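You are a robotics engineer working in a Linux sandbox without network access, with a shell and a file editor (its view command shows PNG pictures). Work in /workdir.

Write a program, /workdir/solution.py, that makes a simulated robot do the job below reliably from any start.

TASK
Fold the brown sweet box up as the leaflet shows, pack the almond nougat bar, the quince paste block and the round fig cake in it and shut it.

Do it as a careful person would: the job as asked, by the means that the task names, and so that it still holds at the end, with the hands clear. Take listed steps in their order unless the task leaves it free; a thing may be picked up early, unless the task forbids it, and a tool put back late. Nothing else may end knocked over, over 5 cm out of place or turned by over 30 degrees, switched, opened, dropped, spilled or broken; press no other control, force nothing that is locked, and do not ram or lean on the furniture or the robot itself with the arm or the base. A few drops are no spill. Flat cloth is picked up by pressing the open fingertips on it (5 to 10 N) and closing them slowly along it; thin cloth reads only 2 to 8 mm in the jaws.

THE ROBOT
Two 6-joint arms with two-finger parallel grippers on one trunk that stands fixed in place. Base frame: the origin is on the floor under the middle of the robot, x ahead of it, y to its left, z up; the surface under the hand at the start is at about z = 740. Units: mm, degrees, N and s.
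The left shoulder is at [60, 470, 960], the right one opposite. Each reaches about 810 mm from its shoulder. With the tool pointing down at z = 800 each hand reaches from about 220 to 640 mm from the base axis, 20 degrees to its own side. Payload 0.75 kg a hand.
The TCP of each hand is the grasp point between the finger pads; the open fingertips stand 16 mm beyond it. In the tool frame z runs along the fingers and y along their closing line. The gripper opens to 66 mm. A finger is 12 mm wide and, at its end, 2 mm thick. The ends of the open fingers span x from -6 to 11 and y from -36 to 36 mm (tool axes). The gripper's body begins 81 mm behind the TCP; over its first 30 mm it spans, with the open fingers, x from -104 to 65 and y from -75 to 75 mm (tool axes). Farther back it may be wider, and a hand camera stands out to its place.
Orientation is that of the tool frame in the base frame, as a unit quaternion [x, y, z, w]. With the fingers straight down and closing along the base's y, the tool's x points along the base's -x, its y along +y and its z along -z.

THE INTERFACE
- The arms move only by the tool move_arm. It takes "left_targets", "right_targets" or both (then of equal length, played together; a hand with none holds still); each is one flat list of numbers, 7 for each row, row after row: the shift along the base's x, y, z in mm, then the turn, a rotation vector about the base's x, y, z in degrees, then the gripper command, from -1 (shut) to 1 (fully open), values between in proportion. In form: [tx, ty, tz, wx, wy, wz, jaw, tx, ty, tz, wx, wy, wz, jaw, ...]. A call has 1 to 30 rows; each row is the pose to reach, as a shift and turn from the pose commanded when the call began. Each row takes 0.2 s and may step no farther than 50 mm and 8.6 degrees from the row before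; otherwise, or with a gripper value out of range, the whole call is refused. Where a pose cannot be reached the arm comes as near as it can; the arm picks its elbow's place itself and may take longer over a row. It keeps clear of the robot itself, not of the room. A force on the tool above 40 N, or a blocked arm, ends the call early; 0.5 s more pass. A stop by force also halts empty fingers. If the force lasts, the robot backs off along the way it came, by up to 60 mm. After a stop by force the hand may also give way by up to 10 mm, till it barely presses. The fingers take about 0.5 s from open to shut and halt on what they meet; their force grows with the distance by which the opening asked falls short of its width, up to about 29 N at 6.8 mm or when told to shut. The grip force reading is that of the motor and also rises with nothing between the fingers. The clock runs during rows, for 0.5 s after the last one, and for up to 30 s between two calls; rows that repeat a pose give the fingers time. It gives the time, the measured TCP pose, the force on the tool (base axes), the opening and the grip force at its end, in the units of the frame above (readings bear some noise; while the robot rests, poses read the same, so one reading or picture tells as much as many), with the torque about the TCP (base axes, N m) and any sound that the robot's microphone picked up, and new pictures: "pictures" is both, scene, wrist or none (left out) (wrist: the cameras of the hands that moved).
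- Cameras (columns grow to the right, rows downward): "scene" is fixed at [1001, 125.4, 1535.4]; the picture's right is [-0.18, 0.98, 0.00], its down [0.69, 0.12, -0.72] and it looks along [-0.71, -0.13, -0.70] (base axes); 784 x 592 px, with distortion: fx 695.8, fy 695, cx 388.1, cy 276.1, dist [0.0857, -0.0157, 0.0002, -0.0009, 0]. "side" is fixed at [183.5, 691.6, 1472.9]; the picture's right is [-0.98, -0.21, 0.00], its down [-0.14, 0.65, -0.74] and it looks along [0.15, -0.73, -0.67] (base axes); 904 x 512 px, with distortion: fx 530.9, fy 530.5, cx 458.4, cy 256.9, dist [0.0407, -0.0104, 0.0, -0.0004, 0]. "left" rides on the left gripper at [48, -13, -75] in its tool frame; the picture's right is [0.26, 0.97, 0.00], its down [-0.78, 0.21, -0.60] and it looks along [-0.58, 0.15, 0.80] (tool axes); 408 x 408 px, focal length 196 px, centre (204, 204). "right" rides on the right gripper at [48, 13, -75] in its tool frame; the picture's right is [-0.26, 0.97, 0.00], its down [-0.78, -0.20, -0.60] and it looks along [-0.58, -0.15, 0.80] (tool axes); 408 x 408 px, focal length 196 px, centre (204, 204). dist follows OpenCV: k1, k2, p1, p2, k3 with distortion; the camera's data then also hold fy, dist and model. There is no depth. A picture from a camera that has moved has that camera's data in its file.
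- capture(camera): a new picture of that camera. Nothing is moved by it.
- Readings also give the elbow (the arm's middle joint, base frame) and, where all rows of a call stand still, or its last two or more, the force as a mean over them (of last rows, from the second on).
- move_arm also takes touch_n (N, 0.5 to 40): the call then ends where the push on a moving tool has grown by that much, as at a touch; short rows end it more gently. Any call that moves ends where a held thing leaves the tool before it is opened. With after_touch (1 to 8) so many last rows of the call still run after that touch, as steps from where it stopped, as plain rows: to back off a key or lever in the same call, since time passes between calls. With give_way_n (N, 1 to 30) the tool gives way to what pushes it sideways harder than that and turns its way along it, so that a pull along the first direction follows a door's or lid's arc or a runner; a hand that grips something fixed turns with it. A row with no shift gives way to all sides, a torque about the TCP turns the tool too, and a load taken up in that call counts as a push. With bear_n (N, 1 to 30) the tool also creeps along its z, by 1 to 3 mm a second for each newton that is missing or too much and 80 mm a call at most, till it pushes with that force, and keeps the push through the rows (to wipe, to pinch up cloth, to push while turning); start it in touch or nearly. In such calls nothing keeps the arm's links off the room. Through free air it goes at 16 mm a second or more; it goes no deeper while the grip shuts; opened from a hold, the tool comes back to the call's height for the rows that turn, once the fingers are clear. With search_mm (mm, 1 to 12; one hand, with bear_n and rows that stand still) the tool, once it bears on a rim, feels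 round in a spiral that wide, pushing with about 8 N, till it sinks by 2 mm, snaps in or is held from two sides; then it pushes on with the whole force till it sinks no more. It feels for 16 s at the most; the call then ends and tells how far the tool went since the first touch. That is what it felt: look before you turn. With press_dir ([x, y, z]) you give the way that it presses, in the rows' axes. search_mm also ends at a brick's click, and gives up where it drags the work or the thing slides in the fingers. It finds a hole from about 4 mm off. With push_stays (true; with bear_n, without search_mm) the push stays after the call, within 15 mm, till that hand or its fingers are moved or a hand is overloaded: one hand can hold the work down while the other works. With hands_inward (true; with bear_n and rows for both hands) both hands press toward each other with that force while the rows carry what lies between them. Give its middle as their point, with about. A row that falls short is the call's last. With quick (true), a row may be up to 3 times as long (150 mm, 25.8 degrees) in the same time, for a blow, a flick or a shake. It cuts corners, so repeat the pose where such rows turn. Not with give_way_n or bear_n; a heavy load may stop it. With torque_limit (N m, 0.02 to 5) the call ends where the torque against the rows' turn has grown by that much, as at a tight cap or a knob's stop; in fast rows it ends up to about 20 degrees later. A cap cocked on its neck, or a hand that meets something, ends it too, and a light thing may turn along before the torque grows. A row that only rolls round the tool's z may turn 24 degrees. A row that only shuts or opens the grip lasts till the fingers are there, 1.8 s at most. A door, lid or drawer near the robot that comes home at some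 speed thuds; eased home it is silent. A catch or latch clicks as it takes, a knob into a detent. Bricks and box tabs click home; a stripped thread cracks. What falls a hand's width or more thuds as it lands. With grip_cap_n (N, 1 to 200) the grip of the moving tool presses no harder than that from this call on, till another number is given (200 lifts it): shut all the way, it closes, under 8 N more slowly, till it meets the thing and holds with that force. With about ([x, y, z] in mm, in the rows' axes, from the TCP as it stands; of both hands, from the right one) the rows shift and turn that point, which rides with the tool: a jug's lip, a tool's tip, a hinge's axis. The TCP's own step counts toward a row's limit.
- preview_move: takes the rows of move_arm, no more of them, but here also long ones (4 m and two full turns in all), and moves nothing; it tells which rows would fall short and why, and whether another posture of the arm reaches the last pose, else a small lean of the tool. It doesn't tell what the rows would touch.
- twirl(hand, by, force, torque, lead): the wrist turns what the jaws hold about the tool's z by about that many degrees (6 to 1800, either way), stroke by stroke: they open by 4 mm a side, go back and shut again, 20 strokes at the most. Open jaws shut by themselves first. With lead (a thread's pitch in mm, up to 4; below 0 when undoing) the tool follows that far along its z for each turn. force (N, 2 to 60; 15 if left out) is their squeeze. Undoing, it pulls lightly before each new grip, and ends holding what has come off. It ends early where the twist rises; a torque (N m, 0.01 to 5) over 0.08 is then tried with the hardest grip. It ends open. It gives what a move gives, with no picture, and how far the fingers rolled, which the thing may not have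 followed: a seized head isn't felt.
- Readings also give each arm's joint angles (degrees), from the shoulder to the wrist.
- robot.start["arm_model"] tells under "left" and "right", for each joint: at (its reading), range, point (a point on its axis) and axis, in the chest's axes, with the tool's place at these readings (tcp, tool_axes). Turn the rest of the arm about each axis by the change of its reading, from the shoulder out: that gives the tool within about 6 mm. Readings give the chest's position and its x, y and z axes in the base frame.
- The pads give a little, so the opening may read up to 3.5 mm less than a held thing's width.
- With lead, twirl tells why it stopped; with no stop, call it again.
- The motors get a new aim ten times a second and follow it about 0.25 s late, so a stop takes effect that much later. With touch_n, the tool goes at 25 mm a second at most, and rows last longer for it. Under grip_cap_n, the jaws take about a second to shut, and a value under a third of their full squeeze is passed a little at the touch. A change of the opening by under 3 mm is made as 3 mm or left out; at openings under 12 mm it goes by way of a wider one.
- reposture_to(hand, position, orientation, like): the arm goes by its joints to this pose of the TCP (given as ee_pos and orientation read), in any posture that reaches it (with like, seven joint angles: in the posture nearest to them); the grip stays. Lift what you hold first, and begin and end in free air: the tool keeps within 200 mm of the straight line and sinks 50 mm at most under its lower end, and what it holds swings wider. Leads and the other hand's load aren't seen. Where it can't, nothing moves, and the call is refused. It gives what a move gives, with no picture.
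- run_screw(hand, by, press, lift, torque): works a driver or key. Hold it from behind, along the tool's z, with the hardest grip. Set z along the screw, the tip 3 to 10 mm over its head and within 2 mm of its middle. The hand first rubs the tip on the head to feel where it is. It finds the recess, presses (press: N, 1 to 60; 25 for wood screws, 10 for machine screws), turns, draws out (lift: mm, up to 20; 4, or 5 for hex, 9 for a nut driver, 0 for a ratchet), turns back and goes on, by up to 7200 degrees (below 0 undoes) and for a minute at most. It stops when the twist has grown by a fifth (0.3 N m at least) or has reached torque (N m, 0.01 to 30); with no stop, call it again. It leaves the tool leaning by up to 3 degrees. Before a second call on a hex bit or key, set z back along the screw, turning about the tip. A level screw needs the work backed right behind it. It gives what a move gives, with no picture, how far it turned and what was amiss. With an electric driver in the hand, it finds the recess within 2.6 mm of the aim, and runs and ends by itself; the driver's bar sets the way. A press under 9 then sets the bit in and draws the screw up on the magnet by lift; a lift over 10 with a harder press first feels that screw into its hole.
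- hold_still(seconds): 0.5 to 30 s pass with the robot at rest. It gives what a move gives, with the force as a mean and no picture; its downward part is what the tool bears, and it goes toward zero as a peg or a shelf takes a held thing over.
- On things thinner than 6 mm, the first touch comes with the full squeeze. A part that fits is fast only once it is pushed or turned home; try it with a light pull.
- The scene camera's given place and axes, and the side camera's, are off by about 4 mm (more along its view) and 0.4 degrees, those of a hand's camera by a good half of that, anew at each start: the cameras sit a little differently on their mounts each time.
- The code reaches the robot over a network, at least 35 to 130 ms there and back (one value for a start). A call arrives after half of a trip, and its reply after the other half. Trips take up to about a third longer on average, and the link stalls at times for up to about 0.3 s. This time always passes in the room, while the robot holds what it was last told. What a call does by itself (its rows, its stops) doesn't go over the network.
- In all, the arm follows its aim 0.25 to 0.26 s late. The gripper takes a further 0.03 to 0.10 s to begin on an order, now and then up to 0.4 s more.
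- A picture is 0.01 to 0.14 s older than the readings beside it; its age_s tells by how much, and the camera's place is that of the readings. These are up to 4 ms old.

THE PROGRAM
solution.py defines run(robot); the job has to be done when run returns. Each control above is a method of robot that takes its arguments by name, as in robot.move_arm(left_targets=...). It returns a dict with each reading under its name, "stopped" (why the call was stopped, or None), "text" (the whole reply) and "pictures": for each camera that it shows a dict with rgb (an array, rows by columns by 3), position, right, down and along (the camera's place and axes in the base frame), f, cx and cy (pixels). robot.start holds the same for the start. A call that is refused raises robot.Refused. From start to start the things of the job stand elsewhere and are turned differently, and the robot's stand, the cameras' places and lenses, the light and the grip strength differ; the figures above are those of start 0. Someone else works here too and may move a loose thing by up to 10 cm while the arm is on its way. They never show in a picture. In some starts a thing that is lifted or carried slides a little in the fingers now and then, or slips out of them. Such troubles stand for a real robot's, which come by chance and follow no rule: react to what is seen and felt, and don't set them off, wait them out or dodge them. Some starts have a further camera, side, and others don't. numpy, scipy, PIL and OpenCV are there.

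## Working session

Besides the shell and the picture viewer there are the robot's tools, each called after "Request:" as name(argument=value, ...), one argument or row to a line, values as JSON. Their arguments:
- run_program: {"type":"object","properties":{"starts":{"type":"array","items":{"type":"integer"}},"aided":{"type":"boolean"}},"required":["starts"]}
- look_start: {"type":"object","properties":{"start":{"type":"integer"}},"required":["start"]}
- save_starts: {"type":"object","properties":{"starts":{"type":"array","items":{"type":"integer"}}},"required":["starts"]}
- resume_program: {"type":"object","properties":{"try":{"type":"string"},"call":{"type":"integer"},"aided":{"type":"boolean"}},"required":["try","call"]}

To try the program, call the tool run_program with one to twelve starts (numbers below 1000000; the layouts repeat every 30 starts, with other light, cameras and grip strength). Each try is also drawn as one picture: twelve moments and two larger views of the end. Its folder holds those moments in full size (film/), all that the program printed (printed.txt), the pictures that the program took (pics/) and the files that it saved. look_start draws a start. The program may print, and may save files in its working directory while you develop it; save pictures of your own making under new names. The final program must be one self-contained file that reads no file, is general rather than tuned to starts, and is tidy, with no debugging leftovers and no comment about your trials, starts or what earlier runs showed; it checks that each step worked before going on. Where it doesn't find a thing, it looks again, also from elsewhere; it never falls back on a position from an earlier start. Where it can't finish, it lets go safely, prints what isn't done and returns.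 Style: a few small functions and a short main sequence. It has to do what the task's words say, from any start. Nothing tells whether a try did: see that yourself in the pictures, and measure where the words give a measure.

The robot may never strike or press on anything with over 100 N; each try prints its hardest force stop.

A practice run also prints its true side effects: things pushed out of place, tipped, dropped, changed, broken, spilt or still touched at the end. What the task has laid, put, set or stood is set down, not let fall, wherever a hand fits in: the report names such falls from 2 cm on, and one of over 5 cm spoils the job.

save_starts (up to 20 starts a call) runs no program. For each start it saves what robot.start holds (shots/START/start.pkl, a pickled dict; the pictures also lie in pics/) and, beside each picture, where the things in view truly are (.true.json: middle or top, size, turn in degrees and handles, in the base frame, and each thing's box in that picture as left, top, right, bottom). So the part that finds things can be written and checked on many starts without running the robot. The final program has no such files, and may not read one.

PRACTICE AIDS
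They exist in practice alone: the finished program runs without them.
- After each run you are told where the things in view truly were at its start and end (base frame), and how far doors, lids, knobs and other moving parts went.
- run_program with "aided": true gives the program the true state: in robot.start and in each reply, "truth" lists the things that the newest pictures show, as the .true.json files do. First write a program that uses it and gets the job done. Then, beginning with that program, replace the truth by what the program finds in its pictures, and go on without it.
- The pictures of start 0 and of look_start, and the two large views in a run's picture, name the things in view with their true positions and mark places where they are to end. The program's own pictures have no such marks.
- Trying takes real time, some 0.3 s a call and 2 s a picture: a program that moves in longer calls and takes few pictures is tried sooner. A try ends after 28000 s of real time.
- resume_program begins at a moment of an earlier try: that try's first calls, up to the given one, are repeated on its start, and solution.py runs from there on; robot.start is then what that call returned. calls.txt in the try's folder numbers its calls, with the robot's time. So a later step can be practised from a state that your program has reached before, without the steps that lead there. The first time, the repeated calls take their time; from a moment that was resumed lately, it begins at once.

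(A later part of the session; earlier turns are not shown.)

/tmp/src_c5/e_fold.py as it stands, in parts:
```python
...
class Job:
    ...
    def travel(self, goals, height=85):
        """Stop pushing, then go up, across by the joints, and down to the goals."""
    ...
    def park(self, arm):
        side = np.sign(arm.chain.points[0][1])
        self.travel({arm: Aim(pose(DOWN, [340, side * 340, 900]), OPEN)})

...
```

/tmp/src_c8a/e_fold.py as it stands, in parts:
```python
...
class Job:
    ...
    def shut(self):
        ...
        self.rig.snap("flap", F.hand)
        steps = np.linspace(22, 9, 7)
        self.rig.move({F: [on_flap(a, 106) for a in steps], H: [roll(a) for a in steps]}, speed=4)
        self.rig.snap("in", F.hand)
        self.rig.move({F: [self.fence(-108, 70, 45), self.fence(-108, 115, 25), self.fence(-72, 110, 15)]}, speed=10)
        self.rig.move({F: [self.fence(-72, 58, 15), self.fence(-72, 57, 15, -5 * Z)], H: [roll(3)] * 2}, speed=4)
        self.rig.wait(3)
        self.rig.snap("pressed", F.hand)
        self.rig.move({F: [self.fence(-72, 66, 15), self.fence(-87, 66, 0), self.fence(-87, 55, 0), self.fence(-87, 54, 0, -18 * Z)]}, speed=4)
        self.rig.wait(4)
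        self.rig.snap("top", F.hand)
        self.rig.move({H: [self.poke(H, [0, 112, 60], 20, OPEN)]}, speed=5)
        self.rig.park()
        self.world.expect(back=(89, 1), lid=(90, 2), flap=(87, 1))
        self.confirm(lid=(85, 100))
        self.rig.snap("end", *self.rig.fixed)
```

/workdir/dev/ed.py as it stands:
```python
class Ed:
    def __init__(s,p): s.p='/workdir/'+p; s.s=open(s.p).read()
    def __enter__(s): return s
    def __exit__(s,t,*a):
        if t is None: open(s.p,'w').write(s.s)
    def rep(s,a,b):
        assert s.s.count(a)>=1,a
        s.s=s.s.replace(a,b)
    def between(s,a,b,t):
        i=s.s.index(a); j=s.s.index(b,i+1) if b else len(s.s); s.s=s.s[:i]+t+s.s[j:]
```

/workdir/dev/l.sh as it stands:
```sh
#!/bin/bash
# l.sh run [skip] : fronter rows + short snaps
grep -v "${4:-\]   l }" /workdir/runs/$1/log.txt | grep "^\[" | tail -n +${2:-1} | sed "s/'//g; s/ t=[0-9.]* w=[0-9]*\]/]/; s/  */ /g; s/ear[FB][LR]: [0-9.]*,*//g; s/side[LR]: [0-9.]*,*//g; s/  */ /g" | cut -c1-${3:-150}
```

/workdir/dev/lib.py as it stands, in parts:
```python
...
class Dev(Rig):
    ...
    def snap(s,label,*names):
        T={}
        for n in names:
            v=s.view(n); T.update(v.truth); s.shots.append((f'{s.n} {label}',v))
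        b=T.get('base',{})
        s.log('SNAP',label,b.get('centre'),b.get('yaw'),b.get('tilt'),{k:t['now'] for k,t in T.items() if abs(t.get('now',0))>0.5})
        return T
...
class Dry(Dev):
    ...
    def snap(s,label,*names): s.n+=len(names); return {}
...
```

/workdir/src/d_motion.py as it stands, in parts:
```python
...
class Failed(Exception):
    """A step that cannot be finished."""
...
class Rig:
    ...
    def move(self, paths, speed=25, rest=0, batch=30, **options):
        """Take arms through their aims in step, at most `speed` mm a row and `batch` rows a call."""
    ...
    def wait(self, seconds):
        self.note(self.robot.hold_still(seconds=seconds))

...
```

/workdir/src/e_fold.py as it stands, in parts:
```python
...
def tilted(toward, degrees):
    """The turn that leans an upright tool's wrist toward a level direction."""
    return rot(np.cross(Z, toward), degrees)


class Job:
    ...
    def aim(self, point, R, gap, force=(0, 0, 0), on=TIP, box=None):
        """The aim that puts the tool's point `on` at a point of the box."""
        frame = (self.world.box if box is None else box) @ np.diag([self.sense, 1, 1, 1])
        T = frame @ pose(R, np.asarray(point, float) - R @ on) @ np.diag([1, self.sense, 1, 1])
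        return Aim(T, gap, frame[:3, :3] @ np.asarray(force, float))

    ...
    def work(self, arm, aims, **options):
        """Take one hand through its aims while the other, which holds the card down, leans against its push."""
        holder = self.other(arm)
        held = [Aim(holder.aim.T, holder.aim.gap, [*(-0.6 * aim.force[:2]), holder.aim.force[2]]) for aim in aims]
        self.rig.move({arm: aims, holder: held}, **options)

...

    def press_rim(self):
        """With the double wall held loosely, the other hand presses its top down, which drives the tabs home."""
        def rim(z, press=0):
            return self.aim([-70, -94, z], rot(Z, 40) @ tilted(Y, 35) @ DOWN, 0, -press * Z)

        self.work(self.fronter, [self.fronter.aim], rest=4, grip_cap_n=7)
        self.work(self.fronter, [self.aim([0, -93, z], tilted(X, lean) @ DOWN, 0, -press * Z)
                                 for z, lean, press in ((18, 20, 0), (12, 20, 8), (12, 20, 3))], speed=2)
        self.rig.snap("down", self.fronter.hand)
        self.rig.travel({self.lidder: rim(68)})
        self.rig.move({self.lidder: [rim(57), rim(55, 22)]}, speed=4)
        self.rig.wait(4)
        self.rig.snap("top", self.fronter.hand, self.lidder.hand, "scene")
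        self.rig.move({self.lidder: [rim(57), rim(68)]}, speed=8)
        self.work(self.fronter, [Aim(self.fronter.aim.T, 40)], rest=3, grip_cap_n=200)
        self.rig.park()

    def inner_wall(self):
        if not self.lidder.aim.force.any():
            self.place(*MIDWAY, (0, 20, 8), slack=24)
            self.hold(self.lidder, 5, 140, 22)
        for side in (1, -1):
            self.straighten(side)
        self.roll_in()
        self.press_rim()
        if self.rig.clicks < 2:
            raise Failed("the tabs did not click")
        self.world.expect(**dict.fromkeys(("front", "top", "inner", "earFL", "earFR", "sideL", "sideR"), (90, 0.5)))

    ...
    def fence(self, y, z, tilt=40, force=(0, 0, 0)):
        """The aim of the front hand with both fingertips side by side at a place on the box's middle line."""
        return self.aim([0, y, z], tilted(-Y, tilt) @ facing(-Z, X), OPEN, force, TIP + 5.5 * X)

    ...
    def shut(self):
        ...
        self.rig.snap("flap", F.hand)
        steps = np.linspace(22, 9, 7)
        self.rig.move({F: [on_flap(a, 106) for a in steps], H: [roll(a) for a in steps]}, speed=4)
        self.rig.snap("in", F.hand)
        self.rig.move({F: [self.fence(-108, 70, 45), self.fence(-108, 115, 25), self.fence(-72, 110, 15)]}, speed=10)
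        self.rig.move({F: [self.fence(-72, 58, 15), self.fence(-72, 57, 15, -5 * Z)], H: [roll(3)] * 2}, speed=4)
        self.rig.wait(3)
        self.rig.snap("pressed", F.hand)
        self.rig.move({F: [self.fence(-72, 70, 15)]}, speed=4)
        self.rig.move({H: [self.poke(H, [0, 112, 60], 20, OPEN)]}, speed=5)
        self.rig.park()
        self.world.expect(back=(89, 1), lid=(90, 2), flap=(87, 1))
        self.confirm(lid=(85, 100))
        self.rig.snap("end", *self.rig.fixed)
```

```bash
cd /workdir && python - <<'E'
import sys; sys.path.insert(0,'dev')
from ed import Ed
with Ed('src/e_fold.py') as e:
    e.between('    def press_rim(self):','    def inner_wall(self):','''    def seat_tabs(self):
        """Stroke the loosely held inner wall down; if its tabs don't click, the other hand presses on its top."""
        def rim(y, z, press=0):
            return self.aim([-70, y, z], rot(Z, 40) @ tilted(Y, 35) @ DOWN, 0, -press * Z)

        self.work(self.fronter, [self.fronter.aim], rest=4, grip_cap_n=7)
        self.work(self.fronter, [self.aim([0, -93, z], tilted(X, 20) @ DOWN, 0, -press * Z)
                                 for z, press in ((18, 0), (9, 10), (10, 3))], speed=2)
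        self.rig.snap("down", self.fronter.hand)
        for y in (-93, -98, -88):
            if self.rig.clicks < 2 or y == -93:
                self.rig.travel({self.lidder: rim(y, 68)})
                self.rig.move({self.lidder: [rim(y, 57), rim(y, 55, 22)]}, speed=4, rest=12)
                self.rig.snap("top", self.fronter.hand, self.lidder.hand)
                self.rig.move({self.lidder: [rim(y, 57), rim(y, 68)]}, speed=8)
        self.work(self.fronter, [Aim(self.fronter.aim.T, 40)], rest=3, grip_cap_n=200)
        self.rig.park()
        if self.rig.clicks < 2:
            raise Failed("the tabs did not click")

''')
    e.rep('''        self.press_rim()
        if self.rig.clicks < 2:
            raise Failed("the tabs did not click")
''','''        self.seat_tabs()
''')
    e.rep('''        self.rig.move({F: [self.fence(-72, 70, 15)]}, speed=4)
''','''        self.rig.move({F: [self.fence(-72, 66, 15), self.fence(-87, 66, 0), self.fence(-87, 55, 0), self.fence(-87, 54, 0, -18 * Z)]}, speed=4)
        self.rig.wait(4)
        self.rig.snap("top", F.hand)
''')
E
bash dev/l.sh 051_start21 1 190 xxx | awk -F'[][]' '$2>=460 && $2<=490'; cat dev/s.sh; bash dev/l.sh 051_start24 1 190 xxx | awk -F'[][]' '$2>=438 && $2<=470'
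```

```text
[461] SNAP top [366.0, 2.0, 741.0] -1.0 0 {top: 90.4, front: 90.4, inner: 90.1, back: 90.0, flap: 87.2, lid: 91.7, wingR: 93.4, wingL: 93.4}
[462] r 6 tip [ 1.2 -92.5 69.5] miss [ 1.2 -0. -0.5] w 66.0 0.1 F [ 0.5 -0.5 -1.5] q5 61 
[463] l 6 tip [ 0.8 80.9 70.6] miss [ 0.8 -0.1 -0.6] w 65.8 0.0 F [ 3. -2.6 -1. ] q5 41 
[464] l 22 tip [-35.5 375.1 172.3] miss [ 1.1 0.7 -0.6] w 65.8 0.1 F [ 2.7 -1.5 0.8] q5 41 
[464] r 22 tip [ -26.5 -386.3 170.7] miss [ 0.7 -0.8 -1.4] w 66.0 0.0 F [ 2.9 2. -0.1] q5 63
[466] LOOK box [368. 5.4 -0.9] err [1.5 3.2 0.1] top=85/90.3 lid=80/91.7 earBR=83/89.6 earBL=82/89.6
[466] Failed While shutting the lid: the lid fold stands at 80 degrees.
[468] SNAP failed [366.0, 2.0, 741.0] -1.0 0 {top: 90.3, back: 89.9, front: 89.5, inner: 90.1, flap: 87.2, lid: 91.7, wingL: 93.4, wingR: 93.4}
[469] l 3 tip [-34.3 374.2 172.1] miss [ 0.8 -0.4 -0.2] w 65.8 0.1 F [-1.6 1.5 -0.1] q5 63 
[470] l 3 tip [-34.3 374.2 172.1] miss [ 0.8 -0.4 -0.2] w 65.8 0.1 F [-1.2 0.7 -0.6] q5 63 
[471] r 3 tip [ -23.4 -386.9 170.3] miss [ 0.5 -0.1 -0.5] w 66.0 0.0 F [-0.7 -0.6 0.1] q5 64 
[472] r 3 tip [ -23.4 -386.9 170.3] miss [ 0.5 -0.1 -0.5] w 66.0 0.0 F [-0.2 0.2 0.3] q5 64 
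[476] LOOK box [368.1 5. -0.7] err [1.6 2.7 0.3] top=85/90.3 back=90/89.9 lid=80/91.7 earBR=83/89.6 earBL=82/89.6
[477] l 21 tip [ -1.7 362.6 85.8] miss [-1.7 -0.2 -0.7] w 0.0 26.5 F [-0.6 -0.4 1.7] q5 58 
[477] r 21 tip [ 1.2 -135.2 86.8] miss [ 1.2 -1. 0.3] w 66.0 0.0 F [-2.1 -1.2 0.8] q5 37
[481] LOOK box [368.1 5.1 -0.8] err [1.7 3. 0.2] top=85/90.3 lid=82/91.7 earBR=83/89.6
[482] l 8 tip [ -0.1 351.6 12.7] miss [-0.1 -0.5 -0.7] w 0.0 25.4 F [-1.3 -0.2 1.3] q5 51 
[482] r 8 tip [ -2.1 -121.4 37.1] miss [-2.1 -1.2 -1.3] w 66.0 0.0 F [-2.3 -1.4 1.5] q5 34
[483] l 4 tip [ 0.5 342.8 1.6] miss [0.5 0.3 0.3] w 0.0 25.8 F [-1.6 0. 2. ] q5 51 
[483] r 4 tip [ 1.6 -103.7 38. ] miss [ 1.6 -0.9 -0.5] w 66.0 0.0 F [-2.1 -2.3 1.1] q5 33
[484] l 4 tip [ -1.4 327. 1.2] miss [-1.4 -2.5 0.3] w 0.0 25.4 F [-0.6 -0.2 0.7] q5 50 
[485] l 14 tip [ 1.1 300.5 50.9] miss [1.1 0.2 0.1] w 0.0 26.3 F [-0.4 1.4 1.5] q5 52 
[486] l 13 tip [ -0.5 198.4 138.5] miss [-0.5 0.8 -0.6] w 0.0 25.9 F [-0.6 0.4 -1.5] q5 68 
[487] l 30 tip [ 1.5 86. 71. ] miss [ 1.5 1.3 -0.9] w 65.8 0.2 F [-2. 2.6 2.1] q5 56 
[489] LOOK box [368. 5.9 -0.8] err [1.5 3.6 0.1] lid=80/92.7
[489] Failed While shutting the lid: the lid fold stands at 80 degrees.
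#!/bin/bash
# usage: s.sh run step [from] [count] [width] [grep -v pattern]
awk "/STEP $2 /,/STEP $(($2+1)) /" /workdir/runs/$1/log.txt | grep -vE "${6:-XXXX}" | sed "s/'//g; s/\.0,/,/g; s/ t=[0-9.]* w=[0-9]*\]/]/; s/  */ /g; s/\[ /[/g; s/ \]/]/g" | tail -n +${3:-1} | head -${4:-30} | cut -c1-${5:-190}
[438] r 2 tip [-31.1 -30.9 27.8] miss [-1.1 -1. -1.3] w 47.0 4.6 F [-0.5 0.3 0. ] q5 60 
[439] r 5 tip [-30.6 -30.2 5.7] miss [-0.6 -0.2 -0.4] w 47.0 4.4 F [ 0.2 -0.6 3.9] q5 58 
[440] r 4 tip [-30. -30.2 5. ] miss [ 0.1 -0.2 -1. ] w 60.0 0.1 F [1.4 1.2 1.4] q5 58 
[441] r 6 tip [-30. -29.7 76.7] miss [-0. 0.1 -0.3] w 60.0 0.1 F [-0.9 0.5 -1.4] q5 59 
[442] r 2 tip [-30.3 -28.5 78.8] miss [-0.3 1.4 1.8] w 66.0 0.1 F [ 1.1 1.6 -1.5] q5 67 
[443] FIND paste [right] [335.3 -29. ] 90.0 0.95 err [ -4.7 0. 0. 754. 0. ]
[443] MARK s17 call 443
[443] STEP 18 packing the almond nougat bar
[444] l 22 tip [-30.8 379. 171.3] miss [ 0.3 0.3 -0.6] w 65.8 0.0 F [ 3.5 -0.6 0.8] q5 63 
[444] r 22 tip [ -25.1 -382. 172.9] miss [ 1.5 -0.7 -0. ] w 66.0 0.1 F [ 2.7 1.2 -1. ] q5 62
[446] LOOK box [366.5 1.4 -0.4] err [-4.1 1.5 -0.1] 
[447] r 12 tip [ -74.7 -436.3 73. ] miss [-1.1 -0.5 -0.6] w 66.0 0.1 F [-0.2 0.6 0.9] q5 38 
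[448] FIND nougat [right] [ 290. -427.] 137.5 0.82 err [ -2. -7. 0.5 750. 0. ]
[449] r 7 tip [ -74.2 -428.9 33.7] miss [-0.5 -0.1 0.1] w 66.0 0.1 F [ 0.8 -0.9 1. ] q5 28 
[450] r 4 tip [ -70.5 -428. 18.5] miss [0. 0. 0.] w 66.0 0.1 F [-0.2 -1.1 5.9] q5 20 stopped in row 4 (right hand): the force on the tool passed its limit at 55 N (the readings are from afte
[450] Failed While packing the almond nougat bar: stopped in row 4 (right hand): the force on the tool passed its limit at 55 N (the readings are from after the stop); the commanded pose is 
[452] SNAP failed [371.0, 0.0, 741.0] 0.0 0 {flap: 66.2, wingL: 94.0, wingR: 96.0, front: 89.5, top: 89.1, inner: 90.1, }
[453] l 3 tip [-30.4 378.7 171.3] miss [ 0.6 -0.2 -0. ] w 65.8 0.0 F [-1. 0.5 0.4] q5 63 
[454] l 3 tip [-30.4 378.7 171.3] miss [ 0.6 -0.2 -0. ] w 65.8 0.1 F [-0.5 1.3 -0.3] q5 63 
[455] r 3 tip [ -75.3 -428. 20.4] miss [-3.1 0.3 0.9] w 66.0 0.1 F [ 1. 1.3 -1.6] q5 24 
[456] r 8 tip [ -73.3 -428.7 151.4] miss [-1.2 -0.5 2.4] w 66.0 0.0 F [-0.8 -0.5 -2.1] q5 29 
[460] LOOK box [366.5 1.3 -0.3] err [-4.1 1.4 -0. ] flap=65/66.2
[461] l 6 tip [-31.1 378.7 172.7] miss [ 0.1 -0. 0.8] w 65.8 0.0 F [ 0.1 -0.4 -1.8] q5 63 
[461] r 6 tip [ -25.2 -381.7 173.7] miss [ 1.4 -0.4 0.8] w 66.0 0.1 F [ 0.3 -0.8 -2. ] q5 62
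[463] LOOK box [366.5 1.4 -0.3] err [-4.1 1.5 -0. ] 
[464] r 12 tip [ -73.7 -429. 73.6] miss [ 0.2 -0.3 0. ] w 66.0 0.2 F [0.2 0.3 1.3] q5 38 
[465] FIND nougat [right] [ 287. -374.] 137.5 0.5 err [ -2. -1. 0.5 750. 0. ]
[466] r 6 tip [ -77.2 -376.4 74.1] miss [ 0. -0.6 0.6] w 66.0 0.0 F [ 0.7 -0.3 1.4] q5 38 
[467] FIND nougat [right] [ 287. -372.] 137.5 0.83 err [ -2. 1. 0.5 750. 0. ]
[468] r 7 tip [ -77.1 -374.5 33.5] miss [ 0.1 -0.7 0. ] w 66.0 0.0 F [0.5 0.4 0.8] q5 29 
[469] r 4 tip [ -77.9 -374.6 3.4] miss [-0.6 -0.8 -0.1] w 66.0 0.0 F [ 0.9 -0.8 1.4] q5 21 
[470] r 10 tip [ -79.5 -375. 2.6] miss [-2.2 -1.2 -0.9] w 41.2 4.7 F [ 0.9 -0.1 0.1] q5 21 
```

```bash
cd /workdir && ls src dev && wc -l src/*.py
```

```text
dev:
__pycache__
an1.pkl
an1.py
an10.py
an2.py
an3.py
an4.py
an5.py
an6.py
an7.py
an8.py
an9.py
build.py
cls.py
col.py
e.sh
ed.py
ev.sh
fit0.py
gather.py
gs.py
kin.py
l.sh
last.sh
lib.py
model.py
mont.py
s.sh
scan.py
show.py
smoke.py
t_dry.py
t_find.py
t_in.py
t_loc.py
t_reach.py
t_rim.py
t_scan.py
t_sw.py
top.py
tr.py
util.py

src:
a_geom.py
b_model.py
c_vision.py
d_motion.py
e_fold.py
f_pack.py
g_main.py
  125 src/a_geom.py
   91 src/b_model.py
  360 src/c_vision.py
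  229 src/d_motion.py
  355 src/e_fold.py
  153 src/f_pack.py
   47 src/g_main.py
 1360 total
```

```bash
cd /workdir && cat src/a_*.py src/b_*.py
```

```text
from contextlib import suppress
from itertools import product, takewhile

import cv2
import numpy as np
from scipy.ndimage import gaussian_filter1d, map_coordinates, minimum_filter1d
from scipy.spatial.transform import Rotation

# ------------------------------------------------------------------ geometry (mm, degrees)

X, Y, Z = np.eye(3)
TABLE = 740.0
HANDS = ("left", "right")


def unit(v):
    return np.asarray(v, float) / np.linalg.norm(v)


def rot(axis, degrees):
    return cv2.Rodrigues(unit(axis) * np.radians(degrees))[0]


def from_rotvec(degrees):
    return cv2.Rodrigues(np.radians(np.asarray(degrees, float)))[0]


def rotvec(R):
    return Rotation.from_matrix(R).as_rotvec(degrees=True)


def pose(R=np.eye(3), p=(0, 0, 0)):
    T = np.eye(4)
    T[:3, :3], T[:3, 3] = R, p
    return T


def inv(T):
    return pose(T[:3, :3].T, -T[:3, 3] @ T[:3, :3])


def turn_about(point, axis, degrees):
    R = rot(axis, degrees)
    return pose(R, point - R @ point)


def apply(T, points):
    return np.asarray(points, float) @ T[:3, :3].T + T[:3, 3]


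def nudged(T, step):
    """T shifted by step[:3] and turned about its own origin by step[3:], in base axes."""
    return pose(from_rotvec(step[3:]) @ T[:3, :3], T[:3, 3] + step[:3])


def step_between(A, B):
    return np.r_[B[:3, 3] - A[:3, 3], rotvec(B[:3, :3] @ A[:3, :3].T)]


def in_polygon(polygon, points):
    x, y = points[:, 0, None], points[:, 1, None]
    a = np.asarray(polygon, float)
    b = np.roll(a, -1, 0)
    across = a[:, 0] + (y - a[:, 1]) * (b[:, 0] - a[:, 0]) / (b[:, 1] - a[:, 1] + 1e-9)
    return (((a[:, 1] > y) != (b[:, 1] > y)) & (x < across)).sum(1) % 2 == 1


class Chain:
    """The kinematics of one arm."""

    JOINTS = [0, 1, 3, 4, 5, 6]

    def __init__(self, start, hand):
        model, chest = start["arm_model"][hand], np.array(start["chest position"])
        self.at, self.limits, points, axes = (
            np.array(model[key])[self.JOINTS] for key in ("at", "range", "point", "axis"))
        self.points, self.axes = points + chest, np.array([unit(a) for a in axes])
        axes = Rotation.from_matrix(np.array(model["tool_axes"]).T).as_matrix()
        self.tool = pose(axes, np.array(model["tcp"]) + chest)

    def links(self, q):
        """The tool's pose, and a point on each joint's axis with that axis."""
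        T, points, axes = np.eye(4), [], []
        for point, axis, turn in zip(self.points, self.axes, q - self.at):
            points.append(apply(T, point))
            axes.append(T[:3, :3] @ axis)
            T = T @ turn_about(point, axis, turn)
        return T @ self.tool, np.array(points), np.array(axes)

    def fk(self, q):
        return self.links(q)[0]

    def jacobian(self, q):
        T, points, axes = self.links(q)
        return T, np.vstack([np.radians(np.cross(axes, T[:3, 3] - points)).T, axes.T])

    def ik(self, T, q):
        """The joint angles near q that give the pose T, or None."""
        q = np.array(q, float)
        for _ in range(40):
            here, J = self.jacobian(q)
            miss = step_between(here, T)
            if np.abs(miss).max() < 0.02:
                return q
            step = np.linalg.solve(J.T @ J + 1e-3 * np.eye(6), J.T @ miss)
            q += step * min(1, 20 / np.abs(step).max())
        return None

    def torques(self, q, point, force):
        """The joint torques (N m) that exert a force at a point of the tool."""
        T, points, axes = self.links(q)
        return (np.cross(apply(T, point) - points, force) * axes).sum(1) / 1000

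    def weight(self, q):
        """The joint torques (N m) from the arm's own weight."""
        T, points, axes = self.links(q)
        middles = [points[0], points[[1, 2]].mean(0), points[[2, 4]].mean(0), points[3],
                   points[[4, 5]].mean(0), apply(T, [-8, 0, -100])]
        loads = np.triu(np.tile([0, 7.8, 7.4, 0, 1.5, 6.4], (6, 1)))
        return (np.cross(loads @ middles - loads.sum(1)[:, None] * points, -Z) * axes).sum(1) / 1000

    def margin(self, q):
        return min((q - self.limits[:, 0]).min(), (self.limits[:, 1] - q).min())


# ------------------------------------------------------------------ the blank
# Box frame: origin in the middle of the bottom panel, Y toward the lid, Z up.

CARD = 3.0


def both_sides(half):
    return half + [(-x, y) for x, y in half[::-1]]


def mirrored(outline, sx, sy=1):
    return [(sx * x, sy * y) for x, y in outline][::sx * sy]


def blank_panels():
    """name: (parent, point on the crease, crease axis, outline lying flat, anticlockwise)."""
    ear = [(94.5, 93), (142.5, 93), (142.5, 136), (133, 153.3), (94.5, 153.3)]
    wing = [(87, 153), (100.5, 158.5), (114.5, 174), (131.5, 205), (131.5, 308), (87, 326)]
    inner = [(33, -208.5), (35, -211.5), (65, -211.5), (67, -208.5), (85.5, -208.5), (88, -156.5)]
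    side = [(91.5, -93), (144.5, -93), (144.5, 93), (91.5, 93)]
    panels = {
        "base": (None, 0 * X, X, both_sides([(91.5, -96.5), (91.5, 96.5)])),
        "front": ("base", -96.5 * Y, -X, both_sides([(91.5, -149.5), (91.5, -96.5)])),
        "top": ("front", -149.5 * Y, -X, both_sides([(88, -156.5), (88, -149.5)])),
        "inner": ("top", -156.5 * Y, -X, both_sides(inner)),
        "back": ("base", 96.5 * Y, X, both_sides([(91.5, 96.5), (91.5, 149.5)])),
        "lid": ("back", 149.5 * Y, X, both_sides([(87, 149.5), (87, 332.5)])),
        "flap": ("lid", 332.5 * Y, X, both_sides([(82, 332.5), (70.5, 376.5)])),
    }
    for s, tag in ((1, "R"), (-1, "L")):
        panels["side" + tag] = ("base", s * 91.5 * X, -s * Y, mirrored(side, s))
        panels["earF" + tag] = ("side" + tag, -93 * Y, -X, mirrored(ear, s, -1))
        panels["earB" + tag] = ("side" + tag, 93 * Y, X, mirrored(ear, s))
        panels["wing" + tag] = ("lid", s * 87 * X, -s * Y, mirrored(wing, s))
    return panels


PANELS = blank_panels()
NAMES = list(PANELS)
FOLDS = NAMES[1:]


def panel_frames(box, angles):
    """For each panel, the map from flat-blank coordinates to the base frame."""
    frames = {"base": box}
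    for name in FOLDS:
        parent, point, axis, _ = PANELS[name]
        frames[name] = frames[parent] @ turn_about(point, axis, angles.get(name, 0))
    return frames


def carried_by(fold, name):
    return name is not None and (name == fold or carried_by(fold, PANELS[name][0]))


CUT, SLIT, CREASE = range(3)


def blank_marks(spacing=5):
    """Points along the cuts, slits and creases: rows of x, y, outward normal, kind, panel."""
    def on_card(p):
        return any(in_polygon(panel[3], p[None])[0] for panel in PANELS.values())

    marks = [(s * x, -91.2, 0, 1, SLIT, 0) for s in (1, -1) for x in range(35, 66, 4)]
    for index, (name, (parent, point, axis, outline)) in enumerate(PANELS.items()):
        corners = np.array(outline, float)
        for a, b in zip(corners, np.roll(corners, -1, 0)):
            normal, count = unit([b[1] - a[1], a[0] - b[0]]), int(np.linalg.norm(b - a) / spacing)
            for p in a + np.outer((np.arange(count) + 0.5) / max(count, 1), b - a):
                if not on_card(p + 0.5 * normal):
                    marks.append((*p, *normal, CUT, index))
                    if name.startswith("ear") and on_card(p + 6 * normal):
                        marks.append((*(p + 1.5 * normal), *normal, SLIT, index))
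                elif parent and abs((p - point[:2]) @ normal) < 0.1:
                    marks.append((*p, *normal, CREASE, index))
    return np.array(marks)


MARKS = blank_marks()
CARRIES = np.array([[carried_by(fold, name) for fold in FOLDS] for name in NAMES])


def outlines(frames):
    return [apply(frames[name], [(x, y, 0) for x, y in PANELS[name][3]]) for name in NAMES]


def outside(panel, radius, off=0, **angles):
    """A point outside a panel's middle line, in the box frame, so far from its crease."""
    return apply(panel_frames(np.eye(4), angles)[panel], PANELS[panel][1] + [0, radius, -CARD / 2 - off])
```

```bash
cd /workdir && cat src/d_*.py
```

```text
# ------------------------------------------------------------------ moving

TIP = np.array([2.5, 0, 16.0])  # the middle of the fingertips in the tool frame
OPEN = 66.0
DOWN = np.diag([-1.0, 1, -1])
GIVE = np.array([0.5, 0.216, 0.252, 0.73, 0.7, 2.0])  # degrees that each joint yields per N m
SAG = np.array([0, 0.16, 0.185, 0.55, 0.42, 0])  # degrees per N m of the arm's own weight
DRAG = np.array([[0.3, 0.2, 0.28, 0.15, 0.13, 0.3], [0, 0.075, 0.065, 0, 0, 0]])  # friction: flat, by weight
CALIBRATION = [(340, 150, 900, 25, 10, 20), (380, 110, 840, 15, -15, 100), (300, 130, 830, 35, 15, 60), (340, 90, 850, 30, -10, 0)]
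VIEWPOINTS = [(340, 150, 1040, 30), (380, 400, 1020, 0), (400, 330, 1000, -90), (400, 260, 1000, 90)]


class Failed(Exception):
    """A step that cannot be finished."""


def tool(tip, along, closing, finger=0.0):
    """The tool pose with its fingers along `along`, and the fingertip at tool y = finger on `tip`."""
    z = unit(along)
    y = unit(closing - (closing @ z) * z)
    R = np.array([np.cross(y, z), y, z]).T
    return pose(R, np.asarray(tip, float) - R @ (TIP + finger * Y))


class Aim:
    """A true tool pose with its finger gap and the force that the fingertips are to exert."""

    def __init__(self, T, gap, force=(0, 0, 0)):
        self.T, self.gap, self.force = T, gap, np.asarray(force, float)

    def shut(self):
        return Aim(self.T, 0, self.force)

    def toward(self, other, share):
        return Aim(nudged(self.T, step_between(self.T, other.T) * share),
                   self.gap + (other.gap - self.gap) * share, self.force + (other.force - self.force) * share)

    def rows_to(self, other, speed):
        shift, turn = np.linalg.norm(step_between(self.T @ pose(p=TIP), other.T @ pose(p=TIP)).reshape(2, 3), axis=1)
        return max(shift / speed, turn / 6) + np.linalg.norm(other.force - self.force) / 6


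def raised(T, height):
    """A tool pose lifted so that the fingertips are at least so high over the table."""
    return pose(p=max(TABLE + height - apply(T, TIP)[2], 0) * Z) @ T


class Arm:
    """One arm: its readings, its standing order, and where it truly is."""

    def __init__(self, hand, world, start):
        self.hand, self.world, self.chain = hand, world, world.chains[hand]
        self.side = np.sign(self.chain.points[0][1])
        self.home = pose(DOWN, [340, self.side * 380, 930])
        self.update(start)
        self.restart(self.q)

    def update(self, reply):
        hand = self.hand
        self.read = pose(Rotation.from_quat(reply[hand + "_orientation"]).as_matrix(), reply[hand + "_ee_pos"])
        self.q = np.array(reply[hand + "_joint angles"])[Chain.JOINTS]
        self.width, self.force = reply[hand + "_grip_width"], np.array(reply[hand + "_ft_force"])

    def restart(self, order):
        """Plan afresh from where the hand is, with these joint angles as the standing order."""
        self.order, self.aim = order, Aim(self.true, self.width)
        self.planned, self.strained, self.heading = self.q, self.q, np.zeros(6)

    @property
    def true(self):
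        return self.world.correction(self.hand, self.q) @ self.read

    def solve(self, T, q):
        """The joint readings near q at which the tool truly is at T, or None if out of reach."""
        error = self.world[self.hand + " joints"]
        q = self.chain.ik(inv(self.world.foot(self.hand)) @ T, q + error)
        return q - error if q is not None and self.chain.margin(q - error) > 0.3 else None

    def posture(self, T):
        """The joint readings, with the elbow up and the wrist unflipped, that put the tool at T, or None."""
        x, y, _ = T[:3, 3] - self.chain.points[0]
        for roll in (0, 120, -120):
            q = self.solve(T, np.array([np.degrees(np.arctan2(y, x)) * self.chain.axes[0, 2], 30, 90, 0, 60, roll]))
            if q is not None and q[4] > 0:
                return q
        return None

    def at(self, q):
        return self.world.foot(self.hand) @ self.chain.fk(q + self.world[self.hand + " joints"])

    def order_for(self, aim):
        """The joint angles to order so that the soft joints end up at the aim and exert its force."""
        q = self.solve(aim.T, self.planned)
        if q is None:
            raise Failed(f"the {self.hand} hand cannot reach {aim.T[:3, 3].round()}")
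        weight, push = self.chain.weight(q), self.chain.torques(q, TIP, aim.force)
        strained = q + 0.2 * GIVE * push
        self.heading = np.clip(self.heading + (strained - self.strained) / 0.1, -1, 1)
        self.planned, self.strained = q, strained
        q = q - SAG * weight + GIVE * push + (DRAG[0] + DRAG[1] * np.abs(weight - push)) * self.heading
        return np.clip(q, *(self.chain.limits + [0.2, -0.2]).T)

    def stride(self, q, then):
        """How many rows a step between two orders fills."""
        shift, turn = np.linalg.norm(step_between(self.chain.fk(q), self.chain.fk(then)).reshape(2, 3), axis=1)
        return max(shift / 45, turn / 7.5, np.abs(then - q).max() / 12)


class Rig:
    """The robot with what it knows of its world."""

    def __init__(self, robot):
        self.robot = robot
        self.world = World({hand: Chain(robot.start, hand) for hand in HANDS})
        self.arms = {hand: Arm(hand, self.world, robot.start) for hand in HANDS}
        self.fixed = [name for name in robot.start["pictures"] if name not in HANDS]
        self.clicks, self.in_work = 0, []  # the clicks heard so far, and the folds that are being bent

    def move(self, paths, speed=25, rest=0, batch=30, **options):
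        """Take arms through their aims in step, at most `speed` mm a row and `batch` rows a call."""
        rows = {arm: [(arm.order, arm.aim.gap)] for arm in paths}
        for aims in zip(*paths.values()):
            count = 1 + int(max(arm.aim.rows_to(aim, speed) for arm, aim in zip(paths, aims)))
            for share in np.arange(1, count + 1) / count:
                steps = {arm: arm.aim.toward(aim, share) for arm, aim in zip(paths, aims)}
                spans = {arm: (rows[arm][-1][0], arm.order_for(step)) for arm, step in steps.items()}
                parts = 1 + int(max(arm.stride(*span) for arm, span in spans.items()))
                for arm, span in spans.items():
                    rows[arm] += [(q, steps[arm].gap) for q in np.linspace(*span, parts + 1)[1:]]
            for arm, aim in zip(paths, aims):
                arm.aim = aim
        rows = {arm: r[1:] + r[-1:] * rest for arm, r in rows.items()}
        for first in range(0, max(map(len, rows.values())), batch):
            self.send({arm: r[first:first + batch] for arm, r in rows.items()}, **options)

    def send(self, rows, **options):
        targets = {arm.hand + "_targets": [float(v) for q, gap in r for v in (
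            *step_between(arm.chain.fk(arm.order), arm.chain.fk(q)), np.clip(2 * gap / OPEN - 1, -1, 1))]
            for arm, r in rows.items()}
        reply = self.note(self.robot.move_arm(**targets, **options))
        trouble = reply["stopped"] or ("out of reach" in reply["text"] and "a pose was out of reach")
        for arm, r in rows.items():
            arm.order = r[-1][0]
            if trouble:
                arm.restart(arm.q - SAG * arm.chain.weight(arm.q))
                arm.aim.gap = min(r[0][1], arm.width)
        if trouble:
            raise Failed(trouble)

    def note(self, reply):
        for arm in self.arms.values():
            arm.update(reply)
        self.clicks += reply["text"].count("click")
        return reply

    def go(self, arm, T, gap=None, force=(0, 0, 0), **options):
        self.move({arm: [Aim(T, arm.aim.gap if gap is None else gap, force)]}, **options)

    def travel(self, goals, height=85):
        """Stop pushing, then go up, across by the joints, and down to the goals."""
        paths = {}
        for arm, goal in goals.items():
            here, gap = arm.aim.T, arm.aim.gap
            ends = arm.solve(raised(here, height), arm.planned), arm.posture(raised(goal.T, height))
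            if any(q is None for q in ends):
                raise Failed(f"the {arm.hand} hand has no way to {goal.T[:3, 3].round()}")
            paths[arm] = [Aim(here, gap)] + [Aim(raised(arm.at(q), height), g) for q, g in zip(
                np.linspace(*ends, 4), np.linspace(gap, goal.gap, 4))] + [goal]
        self.move(paths)

    def park(self, *arms):
        self.travel({arm: Aim(arm.home, OPEN) for arm in arms or self.arms.values()}, 110)

    def withdraw(self):
        """Let go, rise clear, and go home by the joints, after which the standing orders are known for sure."""
        for arm in sorted(self.arms.values(), key=lambda arm: -arm.true[2, 3]):
            arm.restart(arm.order)
            for T in (arm.true, raised(arm.true, 150)):
                with suppress(Failed, self.robot.Refused):
                    self.go(arm, T, min(arm.width + 15, OPEN), rest=2, grip_cap_n=200)
        for arm in self.arms.values():
            q = arm.chain.ik(arm.home, arm.posture(arm.home))
            with suppress(self.robot.Refused):
                self.note(self.robot.reposture_to(hand=arm.hand, position=arm.home[:3, 3].tolist(),
                                                  orientation=[0, 1, 0, 0], like=np.insert(q, 2, 0).tolist()))
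                arm.restart(q)

    def wait(self, seconds):
        self.note(self.robot.hold_still(seconds=seconds))

    def view(self, name):
        picture = self.robot.capture(camera=name)["pictures"][name]
        return View(name, picture, self.arms[name].q if name in HANDS else None)

    def views(self, *arms):
        return [self.view(name) for name in self.fixed + [arm.hand for arm in arms]]

    def overlook(self, x, y, z, turn):
        """New pictures from all cameras, with the hands high over their halves of the table."""
        arms = self.arms.values()
        self.travel({arm: Aim(pose(rot(Z, arm.side * turn) @ DOWN, [x, arm.side * y, z]), OPEN) for arm in arms})
        return self.views(*arms)

    def look(self, *arms, shift=2.0, folds=()):
        """Find the box and these folds again with the fixed cameras and those of these hands; gives how far it has moved."""
        views, corners = self.views(*arms), outlines(self.world.frames)[0]
        self.world.locate_box(views[:len(self.fixed)], 150, 30)
        self.world.loosen(shift, shift / 3)
        self.world.observe(views)
        self.world.gauge(views, folds)
        return np.linalg.norm(outlines(self.world.frames)[0] - corners, axis=1).max()

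    def find_blank(self):
        """Find the flat blank, then look at it from several poses of each hand to learn that arm's errors."""
        self.withdraw()
        self.world.x[self.world.part["box"]] = 450, 0, TABLE + CARD / 2, 0, 0, 0
        fixed = self.views()
        if not any(self.world.locate_box(fixed + self.overlook(*viewpoint), 400, 180) > 0.5 for viewpoint in VIEWPOINTS):
            raise Failed("the blank is not to be seen")
        self.park()
        self.world.observe(self.views())
        for arm in self.arms.values():
            for x, y, z, tilt, nod, turn in CALIBRATION:
                R = rot(X, -arm.side * tilt) @ rot(Y, nod) @ rot(Z, -arm.side * turn) @ DOWN
                self.go(arm, pose(R, [x, arm.side * y, z]), speed=35, rest=1)
                self.look(arm, shift=0)
            self.park(arm)
```

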